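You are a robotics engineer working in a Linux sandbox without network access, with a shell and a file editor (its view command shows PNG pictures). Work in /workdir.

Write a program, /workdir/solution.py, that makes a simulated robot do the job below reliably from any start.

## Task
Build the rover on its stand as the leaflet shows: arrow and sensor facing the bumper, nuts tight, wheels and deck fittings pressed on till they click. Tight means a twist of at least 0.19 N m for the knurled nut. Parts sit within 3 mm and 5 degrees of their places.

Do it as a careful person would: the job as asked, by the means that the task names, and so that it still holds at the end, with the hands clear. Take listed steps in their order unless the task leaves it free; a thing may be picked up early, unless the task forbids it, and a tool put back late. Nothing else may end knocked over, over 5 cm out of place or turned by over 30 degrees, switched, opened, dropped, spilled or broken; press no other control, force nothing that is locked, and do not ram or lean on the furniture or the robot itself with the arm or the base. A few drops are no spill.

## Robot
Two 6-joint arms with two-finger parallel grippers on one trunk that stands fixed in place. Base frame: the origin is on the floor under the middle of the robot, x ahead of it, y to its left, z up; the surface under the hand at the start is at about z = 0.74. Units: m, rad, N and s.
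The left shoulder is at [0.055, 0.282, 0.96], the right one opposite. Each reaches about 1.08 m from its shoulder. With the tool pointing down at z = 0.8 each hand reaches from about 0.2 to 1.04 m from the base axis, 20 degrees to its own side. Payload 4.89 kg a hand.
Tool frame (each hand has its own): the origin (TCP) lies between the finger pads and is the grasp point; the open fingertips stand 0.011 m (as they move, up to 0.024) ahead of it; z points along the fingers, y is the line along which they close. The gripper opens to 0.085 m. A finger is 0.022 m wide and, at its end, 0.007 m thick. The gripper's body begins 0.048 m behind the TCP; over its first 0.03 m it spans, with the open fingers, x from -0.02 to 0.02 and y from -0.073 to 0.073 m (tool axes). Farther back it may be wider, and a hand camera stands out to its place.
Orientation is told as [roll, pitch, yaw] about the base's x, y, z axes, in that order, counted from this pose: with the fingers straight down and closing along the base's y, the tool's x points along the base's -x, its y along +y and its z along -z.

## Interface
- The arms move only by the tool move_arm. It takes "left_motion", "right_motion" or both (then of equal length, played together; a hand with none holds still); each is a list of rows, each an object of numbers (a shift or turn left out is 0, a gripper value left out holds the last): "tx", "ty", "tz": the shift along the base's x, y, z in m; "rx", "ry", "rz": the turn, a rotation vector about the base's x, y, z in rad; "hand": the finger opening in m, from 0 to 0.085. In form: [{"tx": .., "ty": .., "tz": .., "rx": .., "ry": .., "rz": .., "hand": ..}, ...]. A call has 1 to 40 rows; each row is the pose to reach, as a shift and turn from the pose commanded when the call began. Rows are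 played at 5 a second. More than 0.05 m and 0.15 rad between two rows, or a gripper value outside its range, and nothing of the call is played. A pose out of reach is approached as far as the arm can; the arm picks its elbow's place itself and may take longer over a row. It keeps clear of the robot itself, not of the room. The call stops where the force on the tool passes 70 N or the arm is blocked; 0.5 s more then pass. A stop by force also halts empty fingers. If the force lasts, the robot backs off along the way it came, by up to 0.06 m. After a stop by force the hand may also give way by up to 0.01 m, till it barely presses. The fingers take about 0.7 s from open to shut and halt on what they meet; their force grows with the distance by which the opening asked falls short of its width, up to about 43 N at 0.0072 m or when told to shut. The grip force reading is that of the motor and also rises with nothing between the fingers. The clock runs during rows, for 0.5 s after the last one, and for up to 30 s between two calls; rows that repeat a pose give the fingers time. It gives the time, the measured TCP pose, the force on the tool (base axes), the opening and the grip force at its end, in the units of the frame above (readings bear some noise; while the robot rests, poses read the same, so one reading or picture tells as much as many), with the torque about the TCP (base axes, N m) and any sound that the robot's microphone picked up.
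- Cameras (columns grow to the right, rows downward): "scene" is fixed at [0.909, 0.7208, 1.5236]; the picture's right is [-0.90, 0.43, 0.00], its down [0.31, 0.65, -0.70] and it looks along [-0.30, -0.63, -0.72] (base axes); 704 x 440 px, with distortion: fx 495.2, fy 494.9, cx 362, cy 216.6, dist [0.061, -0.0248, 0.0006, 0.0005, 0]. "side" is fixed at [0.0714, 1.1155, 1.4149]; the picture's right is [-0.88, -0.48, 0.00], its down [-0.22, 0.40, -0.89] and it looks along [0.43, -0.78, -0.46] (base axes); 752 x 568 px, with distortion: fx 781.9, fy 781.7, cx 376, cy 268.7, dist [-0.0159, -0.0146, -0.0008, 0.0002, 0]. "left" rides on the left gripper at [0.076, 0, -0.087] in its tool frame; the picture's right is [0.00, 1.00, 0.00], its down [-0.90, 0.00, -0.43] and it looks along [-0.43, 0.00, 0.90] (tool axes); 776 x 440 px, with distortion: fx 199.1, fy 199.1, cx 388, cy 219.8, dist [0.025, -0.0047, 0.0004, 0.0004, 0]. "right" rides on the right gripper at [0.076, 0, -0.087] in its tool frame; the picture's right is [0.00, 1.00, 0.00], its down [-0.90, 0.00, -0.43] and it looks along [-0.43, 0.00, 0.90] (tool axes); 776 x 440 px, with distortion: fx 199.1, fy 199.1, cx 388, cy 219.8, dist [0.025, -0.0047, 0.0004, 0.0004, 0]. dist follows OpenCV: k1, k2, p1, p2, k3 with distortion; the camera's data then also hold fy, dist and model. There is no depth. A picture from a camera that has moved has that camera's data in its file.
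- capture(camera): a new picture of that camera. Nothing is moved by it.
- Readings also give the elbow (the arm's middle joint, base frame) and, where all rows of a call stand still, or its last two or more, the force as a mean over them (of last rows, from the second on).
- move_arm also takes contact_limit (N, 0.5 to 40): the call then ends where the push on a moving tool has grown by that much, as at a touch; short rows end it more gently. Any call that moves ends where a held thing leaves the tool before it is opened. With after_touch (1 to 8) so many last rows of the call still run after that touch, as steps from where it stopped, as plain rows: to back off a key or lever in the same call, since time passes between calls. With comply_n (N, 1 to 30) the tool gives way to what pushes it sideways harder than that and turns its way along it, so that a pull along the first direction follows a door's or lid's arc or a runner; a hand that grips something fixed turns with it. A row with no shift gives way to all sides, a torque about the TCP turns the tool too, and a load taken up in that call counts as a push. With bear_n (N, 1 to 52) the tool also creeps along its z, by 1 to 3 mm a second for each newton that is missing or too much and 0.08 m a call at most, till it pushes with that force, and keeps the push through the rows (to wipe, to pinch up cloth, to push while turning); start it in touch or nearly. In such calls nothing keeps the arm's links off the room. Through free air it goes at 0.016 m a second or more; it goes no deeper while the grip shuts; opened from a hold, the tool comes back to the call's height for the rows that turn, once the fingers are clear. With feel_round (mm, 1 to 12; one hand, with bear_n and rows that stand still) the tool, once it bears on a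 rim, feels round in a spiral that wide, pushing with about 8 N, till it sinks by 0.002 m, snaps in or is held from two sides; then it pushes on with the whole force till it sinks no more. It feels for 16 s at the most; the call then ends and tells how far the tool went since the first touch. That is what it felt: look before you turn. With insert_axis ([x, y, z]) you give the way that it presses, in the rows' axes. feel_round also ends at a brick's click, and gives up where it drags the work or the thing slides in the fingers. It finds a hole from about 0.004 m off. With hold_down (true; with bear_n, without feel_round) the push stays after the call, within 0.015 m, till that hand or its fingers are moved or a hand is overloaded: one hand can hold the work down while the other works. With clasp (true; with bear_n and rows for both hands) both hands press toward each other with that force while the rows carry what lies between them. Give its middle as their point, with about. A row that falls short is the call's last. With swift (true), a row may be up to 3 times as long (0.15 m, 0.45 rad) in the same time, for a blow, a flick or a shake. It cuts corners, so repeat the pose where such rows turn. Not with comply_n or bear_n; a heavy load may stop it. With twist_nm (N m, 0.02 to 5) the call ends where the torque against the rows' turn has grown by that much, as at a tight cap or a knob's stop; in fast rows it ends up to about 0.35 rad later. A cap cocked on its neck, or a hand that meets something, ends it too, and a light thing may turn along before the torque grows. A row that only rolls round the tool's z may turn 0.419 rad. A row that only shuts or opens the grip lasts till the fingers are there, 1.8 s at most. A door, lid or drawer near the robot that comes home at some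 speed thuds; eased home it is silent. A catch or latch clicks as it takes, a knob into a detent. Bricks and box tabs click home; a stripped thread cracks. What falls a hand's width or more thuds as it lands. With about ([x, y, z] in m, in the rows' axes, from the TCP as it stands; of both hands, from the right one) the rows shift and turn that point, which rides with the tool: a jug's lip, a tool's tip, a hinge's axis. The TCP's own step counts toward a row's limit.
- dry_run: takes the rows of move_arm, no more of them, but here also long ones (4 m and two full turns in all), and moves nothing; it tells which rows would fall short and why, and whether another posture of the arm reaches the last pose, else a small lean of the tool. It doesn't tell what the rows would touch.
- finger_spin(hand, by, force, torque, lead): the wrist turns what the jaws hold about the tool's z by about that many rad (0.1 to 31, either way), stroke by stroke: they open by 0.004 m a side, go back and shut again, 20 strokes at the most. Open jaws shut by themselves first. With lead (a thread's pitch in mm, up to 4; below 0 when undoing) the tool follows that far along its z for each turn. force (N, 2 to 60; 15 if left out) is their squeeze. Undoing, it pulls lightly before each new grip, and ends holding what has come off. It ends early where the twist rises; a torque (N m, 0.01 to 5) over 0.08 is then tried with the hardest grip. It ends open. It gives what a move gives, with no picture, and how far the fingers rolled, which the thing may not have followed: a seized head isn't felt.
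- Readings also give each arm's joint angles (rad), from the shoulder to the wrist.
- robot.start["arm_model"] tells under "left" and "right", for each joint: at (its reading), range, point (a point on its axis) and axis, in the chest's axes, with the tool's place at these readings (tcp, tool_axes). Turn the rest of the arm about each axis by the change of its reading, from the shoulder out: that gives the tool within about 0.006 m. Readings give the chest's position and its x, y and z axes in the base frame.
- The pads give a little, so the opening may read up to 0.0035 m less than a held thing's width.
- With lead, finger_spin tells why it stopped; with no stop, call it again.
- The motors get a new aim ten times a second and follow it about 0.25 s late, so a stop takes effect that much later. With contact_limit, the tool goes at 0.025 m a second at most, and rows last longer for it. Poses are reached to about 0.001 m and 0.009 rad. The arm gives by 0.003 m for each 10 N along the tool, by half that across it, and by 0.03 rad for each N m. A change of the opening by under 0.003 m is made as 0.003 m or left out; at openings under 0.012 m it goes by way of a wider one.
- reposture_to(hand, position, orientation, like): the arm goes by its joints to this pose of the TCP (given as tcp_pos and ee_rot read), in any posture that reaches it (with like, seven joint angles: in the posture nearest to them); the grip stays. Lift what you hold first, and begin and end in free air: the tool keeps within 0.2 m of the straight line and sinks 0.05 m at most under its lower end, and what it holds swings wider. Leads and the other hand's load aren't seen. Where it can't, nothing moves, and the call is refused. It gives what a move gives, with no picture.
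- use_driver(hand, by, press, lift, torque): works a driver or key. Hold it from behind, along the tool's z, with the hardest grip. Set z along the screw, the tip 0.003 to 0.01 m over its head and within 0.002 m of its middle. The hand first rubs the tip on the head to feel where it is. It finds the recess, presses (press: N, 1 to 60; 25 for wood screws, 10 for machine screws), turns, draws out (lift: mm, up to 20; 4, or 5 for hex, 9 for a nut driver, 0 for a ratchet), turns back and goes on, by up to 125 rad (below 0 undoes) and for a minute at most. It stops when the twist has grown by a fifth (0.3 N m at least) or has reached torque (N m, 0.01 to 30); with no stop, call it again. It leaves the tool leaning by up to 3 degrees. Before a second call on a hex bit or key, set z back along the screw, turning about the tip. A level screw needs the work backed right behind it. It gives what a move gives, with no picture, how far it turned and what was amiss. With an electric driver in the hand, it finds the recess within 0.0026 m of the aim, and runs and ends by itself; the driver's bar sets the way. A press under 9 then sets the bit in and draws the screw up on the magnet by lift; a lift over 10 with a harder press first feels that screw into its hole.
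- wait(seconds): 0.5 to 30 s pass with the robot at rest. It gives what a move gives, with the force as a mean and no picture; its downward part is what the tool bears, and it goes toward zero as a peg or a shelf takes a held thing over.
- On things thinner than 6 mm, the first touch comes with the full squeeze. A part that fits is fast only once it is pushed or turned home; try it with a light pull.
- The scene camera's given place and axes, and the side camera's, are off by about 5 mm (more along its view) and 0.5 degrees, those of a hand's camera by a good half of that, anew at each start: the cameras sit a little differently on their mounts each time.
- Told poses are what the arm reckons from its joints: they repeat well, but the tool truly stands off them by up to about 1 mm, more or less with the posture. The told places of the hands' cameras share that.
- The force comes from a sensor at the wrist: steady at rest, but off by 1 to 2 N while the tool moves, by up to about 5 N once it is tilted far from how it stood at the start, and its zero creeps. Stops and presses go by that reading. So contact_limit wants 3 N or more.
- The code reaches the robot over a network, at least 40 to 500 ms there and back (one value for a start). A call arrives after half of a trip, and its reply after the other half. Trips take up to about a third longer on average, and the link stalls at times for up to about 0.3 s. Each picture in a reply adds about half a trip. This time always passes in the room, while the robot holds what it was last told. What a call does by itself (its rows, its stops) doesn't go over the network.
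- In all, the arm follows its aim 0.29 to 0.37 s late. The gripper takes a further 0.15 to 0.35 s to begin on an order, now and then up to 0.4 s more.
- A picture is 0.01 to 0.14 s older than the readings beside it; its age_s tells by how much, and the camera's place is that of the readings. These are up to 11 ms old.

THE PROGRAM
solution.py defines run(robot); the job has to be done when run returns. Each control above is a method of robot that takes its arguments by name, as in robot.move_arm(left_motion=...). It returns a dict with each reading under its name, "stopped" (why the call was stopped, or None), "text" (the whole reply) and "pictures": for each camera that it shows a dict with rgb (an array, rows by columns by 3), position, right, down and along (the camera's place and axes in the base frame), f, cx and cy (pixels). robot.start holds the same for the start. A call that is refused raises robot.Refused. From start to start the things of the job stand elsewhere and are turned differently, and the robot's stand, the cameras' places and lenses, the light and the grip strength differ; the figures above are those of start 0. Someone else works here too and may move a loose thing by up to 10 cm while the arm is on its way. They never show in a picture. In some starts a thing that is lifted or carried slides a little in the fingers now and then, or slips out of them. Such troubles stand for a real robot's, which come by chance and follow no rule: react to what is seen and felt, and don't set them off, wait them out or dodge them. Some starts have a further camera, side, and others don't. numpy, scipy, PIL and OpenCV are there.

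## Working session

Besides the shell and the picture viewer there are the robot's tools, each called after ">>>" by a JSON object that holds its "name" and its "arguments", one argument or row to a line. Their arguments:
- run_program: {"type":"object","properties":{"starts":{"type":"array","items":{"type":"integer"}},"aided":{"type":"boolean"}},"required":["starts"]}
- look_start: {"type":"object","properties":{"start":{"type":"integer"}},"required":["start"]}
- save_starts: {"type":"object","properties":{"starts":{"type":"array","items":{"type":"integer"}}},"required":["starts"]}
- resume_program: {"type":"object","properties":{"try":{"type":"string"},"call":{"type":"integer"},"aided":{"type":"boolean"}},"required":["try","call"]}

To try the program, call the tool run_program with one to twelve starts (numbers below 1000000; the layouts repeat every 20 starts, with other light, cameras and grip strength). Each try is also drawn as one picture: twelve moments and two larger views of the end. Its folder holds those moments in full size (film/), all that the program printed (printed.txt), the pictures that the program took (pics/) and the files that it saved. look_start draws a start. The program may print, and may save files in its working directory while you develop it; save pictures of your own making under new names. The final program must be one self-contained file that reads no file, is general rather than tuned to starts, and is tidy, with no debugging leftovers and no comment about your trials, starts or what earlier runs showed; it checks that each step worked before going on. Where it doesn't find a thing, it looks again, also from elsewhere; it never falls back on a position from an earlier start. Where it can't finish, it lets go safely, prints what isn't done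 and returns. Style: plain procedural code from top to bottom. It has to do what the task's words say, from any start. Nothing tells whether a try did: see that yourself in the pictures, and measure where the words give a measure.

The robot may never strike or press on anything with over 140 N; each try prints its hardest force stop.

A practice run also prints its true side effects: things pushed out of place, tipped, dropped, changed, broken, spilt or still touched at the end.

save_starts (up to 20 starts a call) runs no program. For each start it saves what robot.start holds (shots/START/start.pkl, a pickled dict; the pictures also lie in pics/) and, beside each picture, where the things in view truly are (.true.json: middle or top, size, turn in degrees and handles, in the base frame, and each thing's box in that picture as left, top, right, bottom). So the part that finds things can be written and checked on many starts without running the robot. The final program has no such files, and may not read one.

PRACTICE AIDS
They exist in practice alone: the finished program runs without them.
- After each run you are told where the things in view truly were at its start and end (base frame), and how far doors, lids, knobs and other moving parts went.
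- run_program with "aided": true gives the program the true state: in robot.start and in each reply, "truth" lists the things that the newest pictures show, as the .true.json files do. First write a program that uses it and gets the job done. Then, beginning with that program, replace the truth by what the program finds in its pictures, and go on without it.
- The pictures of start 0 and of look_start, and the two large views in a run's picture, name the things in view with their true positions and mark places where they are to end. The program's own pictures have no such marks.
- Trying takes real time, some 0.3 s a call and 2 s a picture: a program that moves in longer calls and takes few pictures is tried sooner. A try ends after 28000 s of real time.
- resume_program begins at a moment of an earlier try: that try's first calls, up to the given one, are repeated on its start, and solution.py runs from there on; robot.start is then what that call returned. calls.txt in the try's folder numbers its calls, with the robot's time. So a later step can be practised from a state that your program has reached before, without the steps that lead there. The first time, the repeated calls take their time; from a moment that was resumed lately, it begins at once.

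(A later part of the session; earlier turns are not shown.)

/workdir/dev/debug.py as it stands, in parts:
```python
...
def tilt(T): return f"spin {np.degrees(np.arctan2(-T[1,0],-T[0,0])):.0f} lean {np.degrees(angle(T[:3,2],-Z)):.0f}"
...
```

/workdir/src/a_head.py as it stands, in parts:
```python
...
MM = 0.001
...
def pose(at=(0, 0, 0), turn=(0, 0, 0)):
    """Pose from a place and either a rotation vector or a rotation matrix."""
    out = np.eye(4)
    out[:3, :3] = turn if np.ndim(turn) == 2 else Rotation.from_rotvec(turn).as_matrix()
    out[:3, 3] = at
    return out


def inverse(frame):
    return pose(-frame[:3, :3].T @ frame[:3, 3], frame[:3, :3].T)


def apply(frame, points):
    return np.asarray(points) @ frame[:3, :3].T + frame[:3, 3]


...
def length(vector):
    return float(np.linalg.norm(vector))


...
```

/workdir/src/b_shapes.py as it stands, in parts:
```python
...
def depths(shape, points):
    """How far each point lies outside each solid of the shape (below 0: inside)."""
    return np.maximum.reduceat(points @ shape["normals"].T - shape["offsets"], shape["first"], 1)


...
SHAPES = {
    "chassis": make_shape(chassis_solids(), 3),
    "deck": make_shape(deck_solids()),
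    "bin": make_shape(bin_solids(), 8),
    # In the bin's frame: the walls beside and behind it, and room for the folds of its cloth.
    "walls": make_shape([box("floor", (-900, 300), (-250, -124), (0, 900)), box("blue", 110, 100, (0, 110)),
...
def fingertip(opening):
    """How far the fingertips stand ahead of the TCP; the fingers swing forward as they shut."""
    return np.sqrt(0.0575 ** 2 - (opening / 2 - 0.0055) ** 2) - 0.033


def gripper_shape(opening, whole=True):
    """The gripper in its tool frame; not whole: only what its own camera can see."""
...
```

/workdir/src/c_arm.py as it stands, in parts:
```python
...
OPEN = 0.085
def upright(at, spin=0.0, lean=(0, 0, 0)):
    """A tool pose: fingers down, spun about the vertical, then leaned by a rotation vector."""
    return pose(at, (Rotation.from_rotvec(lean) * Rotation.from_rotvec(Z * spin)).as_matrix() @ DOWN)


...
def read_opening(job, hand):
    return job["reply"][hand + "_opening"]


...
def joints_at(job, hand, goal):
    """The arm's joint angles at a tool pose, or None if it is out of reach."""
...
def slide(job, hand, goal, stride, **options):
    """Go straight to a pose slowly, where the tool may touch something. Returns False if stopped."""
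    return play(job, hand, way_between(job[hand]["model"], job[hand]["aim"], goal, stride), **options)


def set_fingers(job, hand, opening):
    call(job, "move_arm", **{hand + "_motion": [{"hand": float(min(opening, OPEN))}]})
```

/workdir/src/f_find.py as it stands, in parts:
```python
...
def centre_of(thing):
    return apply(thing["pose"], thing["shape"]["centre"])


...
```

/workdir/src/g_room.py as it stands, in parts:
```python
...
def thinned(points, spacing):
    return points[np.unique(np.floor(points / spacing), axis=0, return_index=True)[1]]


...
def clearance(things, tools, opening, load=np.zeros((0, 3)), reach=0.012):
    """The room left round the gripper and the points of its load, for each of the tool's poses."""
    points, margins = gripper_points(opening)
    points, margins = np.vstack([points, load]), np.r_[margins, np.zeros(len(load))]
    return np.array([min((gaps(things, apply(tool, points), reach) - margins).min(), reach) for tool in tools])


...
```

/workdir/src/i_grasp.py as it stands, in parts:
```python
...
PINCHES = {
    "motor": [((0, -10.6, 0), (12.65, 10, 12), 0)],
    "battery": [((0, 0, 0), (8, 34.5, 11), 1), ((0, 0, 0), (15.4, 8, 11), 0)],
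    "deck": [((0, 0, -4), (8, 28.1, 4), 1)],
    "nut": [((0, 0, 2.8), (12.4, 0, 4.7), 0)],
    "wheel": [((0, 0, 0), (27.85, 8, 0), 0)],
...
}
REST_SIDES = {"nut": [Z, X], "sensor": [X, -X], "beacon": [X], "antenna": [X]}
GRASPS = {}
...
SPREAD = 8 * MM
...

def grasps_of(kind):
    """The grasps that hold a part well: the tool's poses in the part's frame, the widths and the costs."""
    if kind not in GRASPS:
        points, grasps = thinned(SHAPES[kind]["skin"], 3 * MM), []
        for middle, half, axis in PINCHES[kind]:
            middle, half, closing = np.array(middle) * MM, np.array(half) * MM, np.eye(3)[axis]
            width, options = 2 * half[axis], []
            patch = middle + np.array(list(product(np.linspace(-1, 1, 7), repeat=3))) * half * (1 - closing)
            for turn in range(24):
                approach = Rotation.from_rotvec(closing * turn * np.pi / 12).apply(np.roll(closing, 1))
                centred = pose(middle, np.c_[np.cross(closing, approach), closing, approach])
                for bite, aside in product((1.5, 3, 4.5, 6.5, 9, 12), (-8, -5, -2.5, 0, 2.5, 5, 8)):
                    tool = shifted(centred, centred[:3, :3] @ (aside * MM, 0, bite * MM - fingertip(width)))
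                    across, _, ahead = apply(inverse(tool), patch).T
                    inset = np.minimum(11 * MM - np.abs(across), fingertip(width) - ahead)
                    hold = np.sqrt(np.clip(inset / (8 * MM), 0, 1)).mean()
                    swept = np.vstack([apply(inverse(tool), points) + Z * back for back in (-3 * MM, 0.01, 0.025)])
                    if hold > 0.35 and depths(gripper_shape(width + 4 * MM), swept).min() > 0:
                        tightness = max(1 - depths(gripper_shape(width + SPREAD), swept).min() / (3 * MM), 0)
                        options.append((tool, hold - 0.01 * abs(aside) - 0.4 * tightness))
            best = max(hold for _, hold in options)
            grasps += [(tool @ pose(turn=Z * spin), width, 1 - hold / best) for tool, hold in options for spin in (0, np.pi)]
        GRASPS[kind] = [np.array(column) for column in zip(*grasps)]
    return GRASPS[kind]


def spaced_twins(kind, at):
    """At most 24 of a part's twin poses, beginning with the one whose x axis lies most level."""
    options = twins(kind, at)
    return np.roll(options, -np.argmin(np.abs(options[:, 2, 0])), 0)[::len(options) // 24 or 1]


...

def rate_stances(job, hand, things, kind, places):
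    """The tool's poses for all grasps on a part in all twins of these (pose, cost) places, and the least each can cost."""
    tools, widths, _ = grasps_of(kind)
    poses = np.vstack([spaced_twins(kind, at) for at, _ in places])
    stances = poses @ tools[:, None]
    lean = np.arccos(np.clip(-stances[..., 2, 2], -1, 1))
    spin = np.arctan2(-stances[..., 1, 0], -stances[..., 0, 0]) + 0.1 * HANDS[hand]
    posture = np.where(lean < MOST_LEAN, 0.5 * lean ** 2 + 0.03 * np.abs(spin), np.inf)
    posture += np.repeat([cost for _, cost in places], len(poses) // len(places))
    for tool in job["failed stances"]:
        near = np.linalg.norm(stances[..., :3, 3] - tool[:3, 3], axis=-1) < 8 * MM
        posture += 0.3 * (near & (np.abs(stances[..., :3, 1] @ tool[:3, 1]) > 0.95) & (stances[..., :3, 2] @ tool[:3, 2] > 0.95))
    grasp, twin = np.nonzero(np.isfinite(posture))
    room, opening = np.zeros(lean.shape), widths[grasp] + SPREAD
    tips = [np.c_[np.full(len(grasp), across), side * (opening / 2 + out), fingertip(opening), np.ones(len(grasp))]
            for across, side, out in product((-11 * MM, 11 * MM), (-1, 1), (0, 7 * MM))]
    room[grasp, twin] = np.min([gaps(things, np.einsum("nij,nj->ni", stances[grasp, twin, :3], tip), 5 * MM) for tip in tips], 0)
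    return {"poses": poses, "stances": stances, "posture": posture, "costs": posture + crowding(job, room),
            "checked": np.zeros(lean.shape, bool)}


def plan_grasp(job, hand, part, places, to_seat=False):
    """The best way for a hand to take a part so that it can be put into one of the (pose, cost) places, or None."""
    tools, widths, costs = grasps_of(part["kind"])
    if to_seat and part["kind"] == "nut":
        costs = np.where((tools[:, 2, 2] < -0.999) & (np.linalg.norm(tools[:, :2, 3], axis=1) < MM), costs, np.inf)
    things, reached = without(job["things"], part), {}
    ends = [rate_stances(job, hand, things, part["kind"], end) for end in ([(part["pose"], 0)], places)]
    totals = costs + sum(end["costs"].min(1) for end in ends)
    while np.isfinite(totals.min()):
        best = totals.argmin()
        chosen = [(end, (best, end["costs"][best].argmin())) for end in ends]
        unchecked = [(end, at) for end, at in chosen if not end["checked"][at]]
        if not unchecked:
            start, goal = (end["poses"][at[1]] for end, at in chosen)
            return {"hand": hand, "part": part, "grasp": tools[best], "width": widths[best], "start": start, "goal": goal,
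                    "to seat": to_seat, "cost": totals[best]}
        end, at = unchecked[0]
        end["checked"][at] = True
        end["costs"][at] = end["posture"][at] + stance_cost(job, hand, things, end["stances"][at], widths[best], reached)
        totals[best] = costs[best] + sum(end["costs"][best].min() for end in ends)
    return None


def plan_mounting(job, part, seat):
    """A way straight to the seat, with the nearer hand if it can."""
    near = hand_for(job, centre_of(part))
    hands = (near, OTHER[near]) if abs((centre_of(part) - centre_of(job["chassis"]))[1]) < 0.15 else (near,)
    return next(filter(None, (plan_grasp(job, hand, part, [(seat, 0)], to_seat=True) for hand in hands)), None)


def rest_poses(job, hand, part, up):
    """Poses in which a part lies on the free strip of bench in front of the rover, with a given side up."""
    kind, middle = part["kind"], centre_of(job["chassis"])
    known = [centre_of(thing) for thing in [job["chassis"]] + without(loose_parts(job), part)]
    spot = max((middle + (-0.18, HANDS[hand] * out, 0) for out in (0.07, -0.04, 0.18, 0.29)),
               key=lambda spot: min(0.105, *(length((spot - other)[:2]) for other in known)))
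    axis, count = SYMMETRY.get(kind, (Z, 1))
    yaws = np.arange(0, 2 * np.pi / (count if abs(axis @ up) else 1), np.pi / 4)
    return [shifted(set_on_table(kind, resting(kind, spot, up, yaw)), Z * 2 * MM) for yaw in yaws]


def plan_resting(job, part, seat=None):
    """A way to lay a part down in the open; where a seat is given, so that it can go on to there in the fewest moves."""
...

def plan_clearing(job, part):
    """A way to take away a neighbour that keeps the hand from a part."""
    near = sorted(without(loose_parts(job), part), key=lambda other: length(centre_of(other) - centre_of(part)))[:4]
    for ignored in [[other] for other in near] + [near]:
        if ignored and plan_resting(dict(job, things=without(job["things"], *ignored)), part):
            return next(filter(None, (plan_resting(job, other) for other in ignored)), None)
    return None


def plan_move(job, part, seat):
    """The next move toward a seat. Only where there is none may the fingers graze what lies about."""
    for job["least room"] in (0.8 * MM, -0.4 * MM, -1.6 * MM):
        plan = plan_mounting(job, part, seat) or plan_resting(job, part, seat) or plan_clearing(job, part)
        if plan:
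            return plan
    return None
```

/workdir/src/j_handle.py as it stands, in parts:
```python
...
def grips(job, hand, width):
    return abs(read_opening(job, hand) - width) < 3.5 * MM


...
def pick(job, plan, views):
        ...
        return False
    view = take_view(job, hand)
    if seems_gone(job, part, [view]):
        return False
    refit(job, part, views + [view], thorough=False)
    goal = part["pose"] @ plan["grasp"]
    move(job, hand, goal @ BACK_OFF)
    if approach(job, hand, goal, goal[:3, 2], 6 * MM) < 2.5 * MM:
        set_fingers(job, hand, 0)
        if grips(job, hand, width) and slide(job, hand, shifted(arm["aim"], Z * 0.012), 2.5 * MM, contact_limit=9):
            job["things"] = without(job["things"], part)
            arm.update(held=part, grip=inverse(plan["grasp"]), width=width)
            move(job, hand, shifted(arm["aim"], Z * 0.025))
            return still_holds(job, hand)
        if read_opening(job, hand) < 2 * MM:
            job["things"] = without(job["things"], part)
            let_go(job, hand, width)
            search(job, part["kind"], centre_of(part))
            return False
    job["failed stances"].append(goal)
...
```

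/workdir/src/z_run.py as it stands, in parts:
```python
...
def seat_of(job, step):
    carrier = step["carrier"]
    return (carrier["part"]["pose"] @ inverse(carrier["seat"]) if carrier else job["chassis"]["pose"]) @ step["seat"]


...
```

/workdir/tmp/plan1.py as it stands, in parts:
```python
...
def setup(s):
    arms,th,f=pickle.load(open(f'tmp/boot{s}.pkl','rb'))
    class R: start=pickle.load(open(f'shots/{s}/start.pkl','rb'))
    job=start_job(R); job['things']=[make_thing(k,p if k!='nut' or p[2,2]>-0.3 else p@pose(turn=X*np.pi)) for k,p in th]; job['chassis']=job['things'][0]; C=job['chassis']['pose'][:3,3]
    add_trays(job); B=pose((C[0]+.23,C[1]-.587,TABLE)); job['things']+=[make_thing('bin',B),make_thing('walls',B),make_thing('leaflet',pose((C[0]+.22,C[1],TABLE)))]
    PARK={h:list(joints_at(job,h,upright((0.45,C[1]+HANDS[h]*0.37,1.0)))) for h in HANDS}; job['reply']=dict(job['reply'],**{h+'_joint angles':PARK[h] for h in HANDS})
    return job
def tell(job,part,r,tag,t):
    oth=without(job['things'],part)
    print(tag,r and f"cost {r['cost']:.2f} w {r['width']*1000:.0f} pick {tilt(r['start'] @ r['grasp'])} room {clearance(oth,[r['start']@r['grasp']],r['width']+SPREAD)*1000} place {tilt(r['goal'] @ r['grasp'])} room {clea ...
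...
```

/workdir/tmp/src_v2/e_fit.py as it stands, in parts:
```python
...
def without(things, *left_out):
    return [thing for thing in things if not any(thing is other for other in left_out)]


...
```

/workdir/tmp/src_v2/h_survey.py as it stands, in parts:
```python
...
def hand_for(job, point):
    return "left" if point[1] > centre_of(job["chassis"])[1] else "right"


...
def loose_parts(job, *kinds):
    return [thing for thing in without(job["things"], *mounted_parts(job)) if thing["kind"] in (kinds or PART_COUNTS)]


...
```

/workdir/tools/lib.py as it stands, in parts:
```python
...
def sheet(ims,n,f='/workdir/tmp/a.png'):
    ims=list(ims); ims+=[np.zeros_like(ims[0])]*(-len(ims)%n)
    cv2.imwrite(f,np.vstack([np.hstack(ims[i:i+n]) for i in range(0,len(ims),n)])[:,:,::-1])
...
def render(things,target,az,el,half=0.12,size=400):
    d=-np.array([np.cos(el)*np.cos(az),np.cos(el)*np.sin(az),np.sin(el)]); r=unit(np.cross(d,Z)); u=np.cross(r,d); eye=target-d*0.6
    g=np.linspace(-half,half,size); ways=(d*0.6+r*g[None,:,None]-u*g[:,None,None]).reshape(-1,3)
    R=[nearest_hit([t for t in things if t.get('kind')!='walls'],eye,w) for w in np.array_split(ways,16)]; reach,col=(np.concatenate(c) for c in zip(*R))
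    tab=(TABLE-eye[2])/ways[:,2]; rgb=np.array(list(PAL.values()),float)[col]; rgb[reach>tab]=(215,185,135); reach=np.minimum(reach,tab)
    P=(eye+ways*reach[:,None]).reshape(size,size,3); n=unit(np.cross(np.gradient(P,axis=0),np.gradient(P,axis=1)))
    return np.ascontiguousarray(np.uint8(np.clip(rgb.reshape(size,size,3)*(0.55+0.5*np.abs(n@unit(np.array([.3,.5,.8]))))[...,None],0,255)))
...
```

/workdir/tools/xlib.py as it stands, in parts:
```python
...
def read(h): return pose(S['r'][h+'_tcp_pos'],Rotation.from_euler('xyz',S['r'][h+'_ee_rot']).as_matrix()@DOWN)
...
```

View /workdir/tmp/a.png

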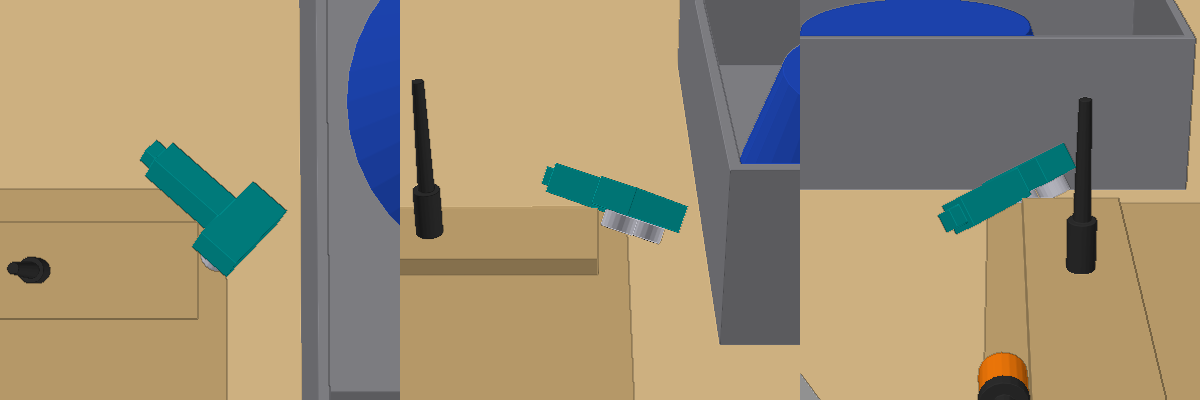

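```bash
cd /workdir; python3 - <<'E'
def sub(f,a,b):
    s=open('src/'+f).read(); assert s.count(a)==1,(f,a,s.count(a)); open('src/'+f,'w').write(s.replace(a,b))
s=open('src/i_grasp.py').read()
a=s.index('def grasps_of'); b=s.index('def spaced_twins')
s=s[:a]+'''def room_on_part(points, tool, opening):
    """The room between a part's points and the gripper as it comes along its z to a pose."""
    local = apply(inverse(tool), points)
    return depths(gripper_shape(opening), np.vstack([local + Z * back for back in (-3 * MM, 0.01, 0.025)])).min()


def grasps_of(kind):
    """The grasps that hold a part well: the tool's poses in the part's frame, the widths and the costs."""
    if kind not in GRASPS:
        points, grasps = thinned(SHAPES[kind]["skin"], 3 * MM), []
        for middle, half, axis in PINCHES[kind]:
            middle, half, closing = np.array(middle) * MM, np.array(half) * MM, np.eye(3)[axis]
            width, options = 2 * half[axis], []
            patch = middle + np.array(list(product(np.linspace(-1, 1, 7), repeat=3))) * half * (1 - closing)
            for turn in range(24):
                approach = Rotation.from_rotvec(closing * turn * np.pi / 12).apply(np.roll(closing, 1))
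                centred = pose(middle, np.c_[np.cross(closing, approach), closing, approach])
                for bite, aside in product((1.5, 3, 4.5, 6.5, 9, 12), (-8, -5, -2.5, 0, 2.5, 5, 8)):
                    tool = centred @ pose((aside * MM, 0, bite * MM - fingertip(width)))
                    across, _, ahead = apply(inverse(tool), patch).T
                    inset = np.minimum(11 * MM - np.abs(across), fingertip(width) - ahead)
                    hold = np.sqrt(np.clip(inset / (8 * MM), 0, 1)).mean()
                    if hold > 0.35 and room_on_part(points, tool, width + 4 * MM) > 0:
                        tightness = max(1 - room_on_part(points, tool, width + SPREAD) / (3 * MM), 0)
                        options.append((tool, hold - 0.01 * abs(aside) - 0.4 * tightness))
            best = max(hold for _, hold in options)
            grasps += [(tool @ pose(turn=Z * spin), width, 1 - hold / best) for tool, hold in options for spin in (0, np.pi)]
        GRASPS[kind] = [np.array(column) for column in zip(*grasps)]
    return GRASPS[kind]


def rough_grasps(part):
    """Grasps from above, where a part is narrow as it lies; it may right itself as the fingers shut."""
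    points, grasps = thinned(part["shape"]["skin"], 2 * MM), []
    for middle in {pinch[0] for pinch in PINCHES[part["kind"]]}:
        for turn, lean, bite, aside in product(range(24), (-0.35, 0, 0.35), (4, 7, 10), (-5, 0, 5)):
            tool = inverse(part["pose"]) @ upright(apply(part["pose"], np.array(middle) * MM), turn * np.pi / 12)
            tool = tool @ pose(turn=Y * lean) @ pose((aside * MM, 0, bite * MM - fingertip(0.03)))
            across, between, ahead = apply(inverse(tool), points).T
            between = between[(np.abs(across) < 0.014) & (ahead < fingertip(0.03) + 2 * MM)]
            if len(between) and np.ptp(between) < OPEN - SPREAD:
                tool, width = tool @ pose(Y * (between.min() + between.max()) / 2), np.ptp(between)
                if room_on_part(points, tool, width + SPREAD) > 2 * MM:
                    grasps.append((tool, width, width / 0.012 - 0.05 * bite + 0.02 * abs(aside)))
    return [np.array(column) for column in zip(*grasps)]


'''+s[b:]
open('src/i_grasp.py','w').write(s)
sub('i_grasp.py','''def rate_stances(job, hand, things, kind, places):
    """The tool's poses for all grasps on a part in all twins of these (pose, cost) places, and the least each can cost."""
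    tools, widths, _ = grasps_of(kind)
''','''def rate_stances(job, hand, things, kind, tools, widths, places):
    """The tool's poses for all grasps on a part in all twins of these (pose, cost) places, and the least each can cost."""
''')
sub('i_grasp.py','''def plan_grasp(job, hand, part, places, to_seat=False):''','''def plan_grasp(job, hand, part, places, to_seat=False, grasps=None):''')
sub('i_grasp.py','''    tools, widths, costs = grasps_of(part["kind"])
''','''    tools, widths, costs = grasps or grasps_of(part["kind"])
''')
sub('i_grasp.py','''part["kind"], end) for end in''','''part["kind"], tools, widths, end) for end in''')
sub('i_grasp.py','''def plan_clearing(job, part):''','''def plan_rough_move(job, part):
    """A way to carry a part into the open just as it lies, to settle there."""
    hand, kind = hand_for(job, centre_of(part)), part["kind"]
    places = [(at, 0) for at in rest_poses(job, hand, part, part["pose"][2, :3], 6 * MM)]
    return plan_grasp(job, hand, part, places, grasps=rough_grasps(part))


def plan_clearing(job, part):''')
sub('i_grasp.py','''def rest_poses(job, hand, part, up):''','''def rest_poses(job, hand, part, up, over=2 * MM):''')
sub('i_grasp.py','''(count if abs(axis @ up) else 1)''','''(count if abs(axis @ up) > 0.99 else 1)''')
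sub('i_grasp.py','''Z * 2 * MM) for yaw''','''Z * over) for yaw''')
sub('i_grasp.py','''        plan = plan_mounting(job, part, seat) or plan_resting(job, part, seat) or plan_clearing(job, part)
''','''        plan = (plan_mounting(job, part, seat) or plan_resting(job, part, seat) or plan_clearing(job, part)
                or plan_rough_move(job, part))
''')
sub('i_grasp.py','''"beacon": [X], "antenna": [X]}''','''"beacon": [X], "antenna": [X], "board": [Z, X]}''')
sub('j_handle.py','''        set_fingers(job, hand, 0)
        if grips(job, hand, width) and slide(''','''        set_fingers(job, hand, 0)
        if not plan["to seat"] and width / 2 < read_opening(job, hand) < width:
            width = read_opening(job, hand)
        if grips(job, hand, width) and slide(''')
E
sed -i 's/^for t in job\[.things.\]:$/for t in []:/' tmp/v4.py; export OMP_NUM_THREADS=1 OPENBLAS_NUM_THREADS=1;  python3 tmp/plan1.py 17 > tmp/p_a.txt 2>&1 & python3 tmp/plan1.py 13 > tmp/p_b.txt 2>&1; wait; cut -c1-190 tmp/p_a.txt tmp/p_b.txt
```

```text
== 17
board right  least 0.8 cost 0.86 w 36 pick (-77,15) room [6.9] place (90,15) room [3.77] grip [-4.16 -0.   27.78] up [-0.  0.  1.] 4.8s
sensor right REST sensor least 0.8 cost 3.56 w 45 pick (90,20) room [3.89] place (-15,20) room [12.] grip [-44.6  -34.92   4.37] up [0.83 0.55 0.07] 9.2s
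sensor right  least 0.8 cost 1.26 w 16 pick (-74,41) room [5.69] place (0,60) room [2.35] grip [-19.25   0.    29.46] up [-0.  0.  1.] 0.1s
beacon right REST beacon least 0.8 cost 1.94 w 35 pick (1,1) room [3.25] place (0,0) room [7.86] grip [ 5.   10.3  18.73] up [-0.97 -0.26  0.  ] 20.7s
beacon right  least 0.8 cost 1.58 w 18 pick (90,30) room [2.89] place (-75,60) room [2.89] grip [-12.12   0.    29.89] up [-0.  0.  1.] 0.7s
== 13
rear nut right REST nut least 0.8 cost 0.47 w 25 pick (-32,1) room [3.39] place (-0,0) room [6.53] grip [-0.   -0.   20.38] up [0. 0. 1.] 11.7s
rear nut left  least 0.8 cost 0.20 w 25 pick (-0,0) room [4.53] place (-3,0) room [4.48] grip [-0.   -0.   20.38] up [-0. -0.  1.] 2.5s
board right REST board least 0.8 cost 0.98 w 36 pick (-15,14) room [5.16] place (-45,30) room [5.38] grip [ 3.2   0.   22.15] up [0. 0. 1.] 18.2s
board right  least 0.8 cost 0.51 w 49 pick (45,0) room [12.] place (0,0) room [4.97] grip [ 0.    0.   24.67] up [0. 0. 1.] 0.2s
sensor right REST sensor least 0.8 cost 1.59 w 45 pick (-68,22) room [2.95] place (45,0) room [12.] grip [-56.1    0.    16.83] up [1. 0. 0.] 26.6s
sensor left  least 0.8 cost 1.12 w 45 pick (-135,60) room [4.24] place (-180,30) room [12.] grip [23.09  0.   60.05] up [0. 0. 1.] 1.4s
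beacon right REST beacon least 0.8 cost 2.98 w 35 pick (90,17) room [3.84] place (-2,7) room [9.56] grip [-1.49  9.51 20.63] up [ 1.   -0.   -0.03] 6.5s
beacon right  least 0.8 cost 1.39 w 18 pick (-72,47) room [4.54] place (102,45) room [3.07] grip [ 9.9   0.   32.79] up [0. 0. 1.] 2.5s
```

```bash
cd /workdir; python3 - <<'E'
s=open('src/i_grasp.py').read()
a=s.index('def rough_grasps'); b=s.index('def spaced_twins')
s=s[:a]+'''def rough_grasps(part):
    """Grasps from above on a part just as it lies; it may roll into line as the fingers shut."""
    points, tip, grasps = thinned(part["shape"]["skin"], 2 * MM), fingertip(0.03), []
    for middle in {pinch[0] for pinch in PINCHES[part["kind"]]}:
        for turn, lean, bite, aside in product(range(12), (-0.35, 0, 0.35), (3, 5, 8), (-12, -6, 0, 6, 12)):
            tool = inverse(part["pose"]) @ upright(apply(part["pose"], np.array(middle) * MM), turn * np.pi / 12)
            tool = tool @ pose(turn=Y * lean) @ pose((aside * MM, 0, bite * MM - tip))
            local = apply(inverse(tool), points)
            across, between, _ = local[(np.abs(local[:, 0]) < 11 * MM) & (local[:, 2] < tip - MM)].T
            if len(between) and np.ptp(between) < OPEN - SPREAD:
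                tool, width = tool @ pose(Y * (between.min() + between.max()) / 2), np.ptp(between)
                touches = [across[np.abs(between - end) < 1.2 * MM].mean() for end in (between.min(), between.max())]
                if np.ptp(touches) < 0.25 * width and room_on_part(points, tool, width + SPREAD) > 2 * MM:
                    cost = 2 * np.ptp(touches) / width + np.abs(touches).max() / 0.02 - 0.08 * bite + 0.02 * abs(aside)
                    grasps += [(tool @ pose(turn=Z * spin), width, cost) for spin in (0, np.pi)]
    return [np.array(column) for column in zip(*grasps)]


'''+s[b:]
open('src/i_grasp.py','w').write(s)
E
cat > tmp/v4.py <<'E'
exec(open('/workdir/tmp/plan1.py').read().split("if __name__")[0])
ims=[]
for s,kind in ((17,'sensor'),(13,'beacon')):
  job=setup(s)
  for step in job['steps']:
    seat=seat_of(job,step); part=min(loose_parts(job,step['kind']),key=lambda p:length(centre_of(p)-seat[:3,3]))
    if step['kind']==kind: break
    part['pose']=seat; step['part']=part
  for job['least room'] in (0.0008,-0.0004):
    t=time.time(); r=plan_rough_move(job,part); tell(job,part,r,kind,t)
    if r: break
  c=centre_of(part); G={'shape':gripper_shape(r['width']+SPREAD),'pose':r['start']@r['grasp']}
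  ims+=[render(job['things']+[G],c,az,el,0.07,400) for az,el in ((np.pi,0.6),(np.pi*0.75,0.3),(np.pi/4,0.4))]
sheet(ims,3)
E
OMP_NUM_THREADS=1 python3 tmp/v4.py
```

```text
sensor cost -0.15 w 44 pick (90,20) room [3.87] place (-15,20) room [12.] grip [-39.6  -35.55   6.37] up [0.83 0.55 0.07] 3.9s
beacon cost 0.47 w 35 pick (90,12) room [2.52] place (-3,3) room [12.] grip [ 3.61  9.51 20.37] up [ 0.97  0.26 -0.03] 1.3s
```

View /workdir/tmp/a.png

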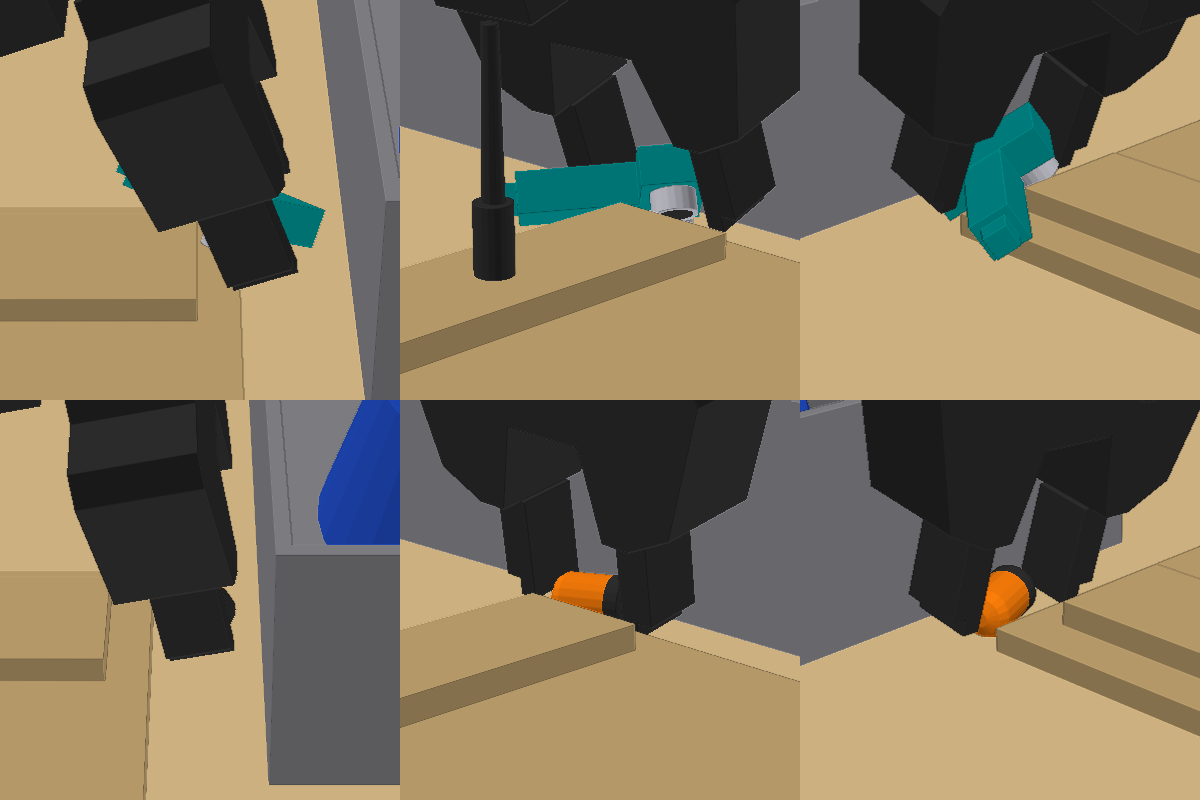

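```bash
cd /workdir; cat > tmp/v5.py <<'E'
exec(open('/workdir/tmp/plan1.py').read().split("if __name__")[0])
job=setup(17)
for step in job['steps']:
    seat=seat_of(job,step); part=min(loose_parts(job,step['kind']),key=lambda p:length(centre_of(p)-seat[:3,3]))
    if step['kind']=='sensor': break
    part['pose']=seat; step['part']=part
things=without(job['things'],part); tools,widths,costs=rough_grasps(part); out=[]
for g,w,c in zip(tools,widths,costs):
    if w<0.03:
        T=part['pose']@g; out.append((min(clearance(things,[T@pose((0,0,-b))],o)[0] for o,b in ((w+SPREAD,0),(w,0),(w+SPREAD,.012),(w+SPREAD,.03))),w,c,T,g))
print(len(tools),len(out))
for room,w,c,T,g in sorted(out,key=lambda o:-o[0])[:14]:
    print(f'{room*1000:.1f} w {w*1000:.0f} c {c:.2f}',tilt(T),apply(g,(0,0,0.022))*1000,{t['kind']:float(round(clearance([t],[T],w+SPREAD)[0]*1000,1)) for t in things if t['kind'] in('bin','right tray','antenna','deck')}, joints_at(job,'right',T) is not None)
E
OMP_NUM_THREADS=1 python3 tmp/v5.py
```

```text
958 36
-1.4 w 20 c 0.63 (45,0) [-0.27 -0.44 15.93] {'deck': 12.0, 'antenna': 12.0, 'right tray': -1.4, 'bin': 0.7} True
-1.4 w 20 c 0.63 (-135,0) [-0.27 -0.44 15.93] {'deck': 12.0, 'antenna': 12.0, 'right tray': -1.4, 'bin': -0.2} True
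-2.0 w 21 c -0.15 (45,0) [-4.57 -2.98 15.58] {'deck': 10.0, 'antenna': 7.1, 'right tray': -2.0, 'bin': -1.4} True
-2.0 w 21 c -0.15 (-135,0) [-4.57 -2.98 15.58] {'deck': 10.0, 'antenna': 7.1, 'right tray': -2.0, 'bin': -0.6} True
-2.0 w 21 c 0.09 (45,0) [-2.08 -1.32 15.78] {'deck': 12.0, 'antenna': 7.2, 'right tray': -2.0, 'bin': -1.1} True
-2.0 w 21 c 0.09 (-135,0) [-2.08 -1.32 15.78] {'deck': 12.0, 'antenna': 7.2, 'right tray': -2.0, 'bin': -0.2} True
-2.6 w 21 c 0.19 (45,20) [-2.47 -1.53 22.58] {'deck': 9.4, 'antenna': 7.6, 'right tray': -2.6, 'bin': 9.4} True
-2.6 w 21 c 0.19 (-135,20) [-2.47 -1.53 22.58] {'deck': 9.4, 'antenna': 7.4, 'right tray': -2.6, 'bin': 9.4} True
-2.8 w 21 c 0.30 (45,20) [-3.88 -2.44 16.81] {'deck': 7.3, 'antenna': 7.3, 'right tray': -2.8, 'bin': 7.3} True
-2.8 w 21 c 0.30 (-135,20) [-3.88 -2.44 16.81] {'deck': 7.3, 'antenna': 7.2, 'right tray': -2.8, 'bin': 7.3} True
-3.1 w 21 c 0.07 (45,0) [-0.71 -0.52 21.92] {'deck': 12.0, 'antenna': 12.0, 'right tray': -2.7, 'bin': -1.5} True
-3.1 w 21 c 0.07 (-135,0) [-0.71 -0.52 21.92] {'deck': 12.0, 'antenna': 12.0, 'right tray': -2.7, 'bin': -2.5} True
-3.3 w 21 c 0.03 (45,20) [-4.1  -2.56 23.14] {'deck': 7.5, 'antenna': 7.5, 'right tray': -3.3, 'bin': 7.5} True
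-3.3 w 21 c 0.03 (-135,20) [-4.1  -2.56 23.14] {'deck': 7.5, 'antenna': 7.5, 'right tray': -3.3, 'bin': 7.5} True
```

```bash
cd /workdir; python3 - <<'E'
s=open('src/i_grasp.py').read()
a=s.index('def rough_grasps'); b=s.index('def spaced_twins')
s=s[:a]+'''def rough_grasps(part):
    """Grasps from above on a part just as it lies; it may roll into line as the fingers shut."""
    shape, tip, grasps = part["shape"], fingertip(0.03), []
    for middle in {pinch[0] for pinch in PINCHES[part["kind"]]}:
        for turn, lean, bite, aside in product(range(12), (-0.35, 0, 0.35), (3, 5, 8), range(-20, 21, 5)):
            tool = inverse(part["pose"]) @ upright(apply(part["pose"], np.array(middle) * MM), turn * np.pi / 12)
            tool = tool @ pose(turn=Y * lean) @ pose((aside * MM, 0, bite * MM - tip))
            across, between, ahead = apply(inverse(tool), shape["skin"]).T
            inside = (np.abs(across) < 11 * MM) & (ahead < tip - MM)
            if inside.any() and np.ptp(between[inside]) < OPEN - SPREAD:
                ends = between[inside].min(), between[inside].max()
                touches = [inside & (np.abs(between - end) < 1.5 * MM) for end in ends]
                slant = max(np.abs(shape["skin normals"][touch] @ tool[:3, 0]).mean() for touch in touches)
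                off_middle = max(abs(across[touch].mean()) for touch in touches)
                tool, width = tool @ pose(Y * np.mean(ends)), np.ptp(ends) + MM
                if slant < 0.4 and off_middle < 7 * MM and room_on_part(shape["skin"], tool, width + SPREAD) > 2 * MM:
                    cost = slant + off_middle / 0.02 + 0.08 * (8 - bite) + 0.02 * abs(aside)
                    grasps += [(tool @ pose(turn=Z * spin), width, cost) for spin in (0, np.pi)]
    return [np.array(column) for column in zip(*grasps)]


'''+s[b:]
open('src/i_grasp.py','w').write(s)
def sub(f,a,b):
    s=open('src/'+f).read(); assert s.count(a)==1,(f,a,s.count(a)); open('src/'+f,'w').write(s.replace(a,b))
sub('i_grasp.py','''    hand, kind = hand_for(job, centre_of(part)), part["kind"]
    places = [(at, 0) for at in rest_poses(job, hand, part, part["pose"][2, :3], 6 * MM)]
    return plan_grasp(job, hand, part, places, grasps=rough_grasps(part))
''','''    hand, grasps = hand_for(job, centre_of(part)), rough_grasps(part)
    places = [(at, 0) for at in rest_poses(job, hand, part, part["pose"][2, :3], 6 * MM)]
    return grasps and plan_grasp(job, hand, part, places, grasps=grasps)
''')
E
OMP_NUM_THREADS=1 python3 tmp/v4.py
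```

```text
sensor cost 0.99 w 21 pick (45,0) room [3.71] place (-15,0) room [12.] grip [-7.89  0.88 22.61] up [0.83 0.55 0.07] 2.4s
beacon cost 1.74 w 36 pick (104,47) room [1.59] place (12,3) room [12.] grip [-3.95 10.19 20.73] up [ 1.   -0.   -0.03] 1.7s
```

View /workdir/tmp/a.png

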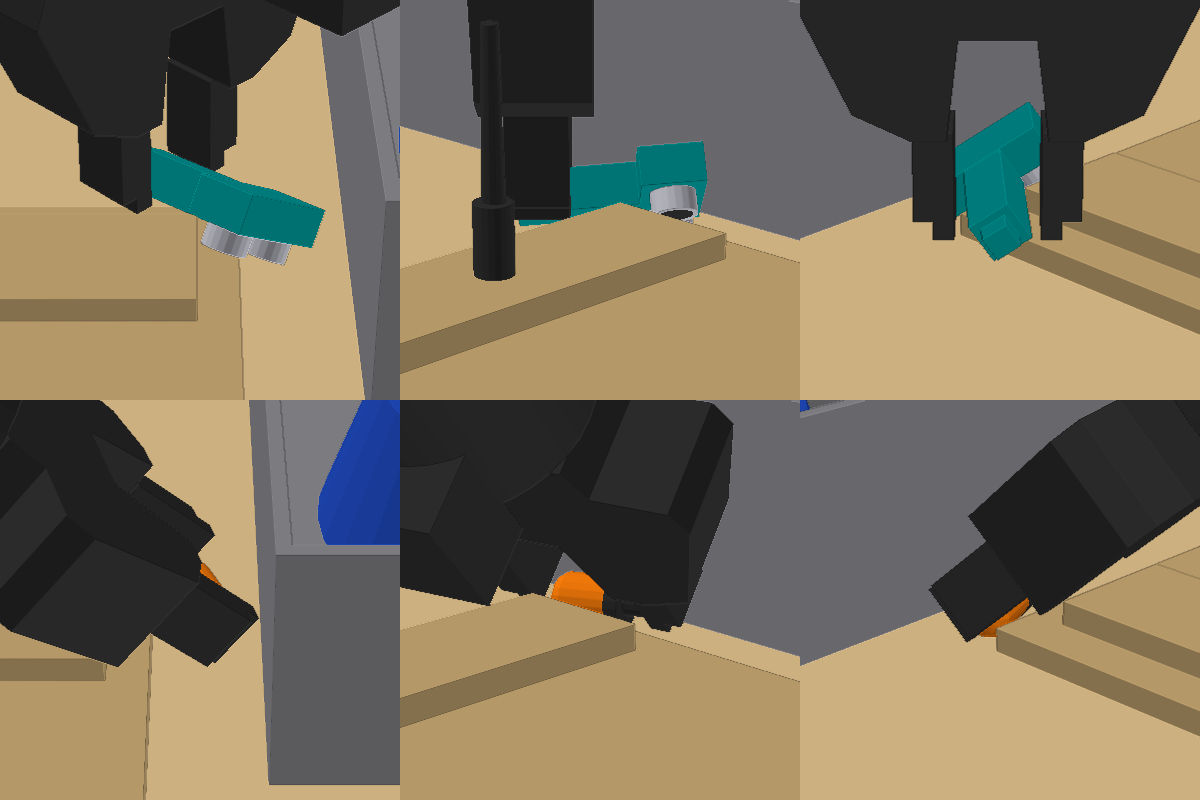

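```bash
cd /workdir; ls; cat tools/build.sh; wc -l src/*
```

```text
__pycache__
dev
pics
runs
shots
solution.py
src
start0
tmp
tools
#!/bin/bash
# build.sh: traced build; build.sh final: plain; build.sh STATE.pkl [EXTRA.py]: traced build that resumes from a checkpoint
cd /workdir
if [ "$1" = final ]; then cat src/[a-z]_*.py > solution.py
else cat src/[a-z]_*.py dev/debug.py > solution.py; [ -n "$1" -a "$1" != - ] && echo "RESUME = '$(realpath $1)'" >> solution.py; [ -n "$2" ] && cat $2 >> solution.py; fi
python3 -m py_compile solution.py; wc -l solution.py
   87 src/a_head.py
  226 src/b_shapes.py
  150 src/c_arm.py
   76 src/d_pictures.py
  128 src/e_fit.py
  207 src/f_find.py
  172 src/g_room.py
  191 src/h_survey.py
  202 src/i_grasp.py
  193 src/j_handle.py
  170 src/z_run.py
 1802 total
```

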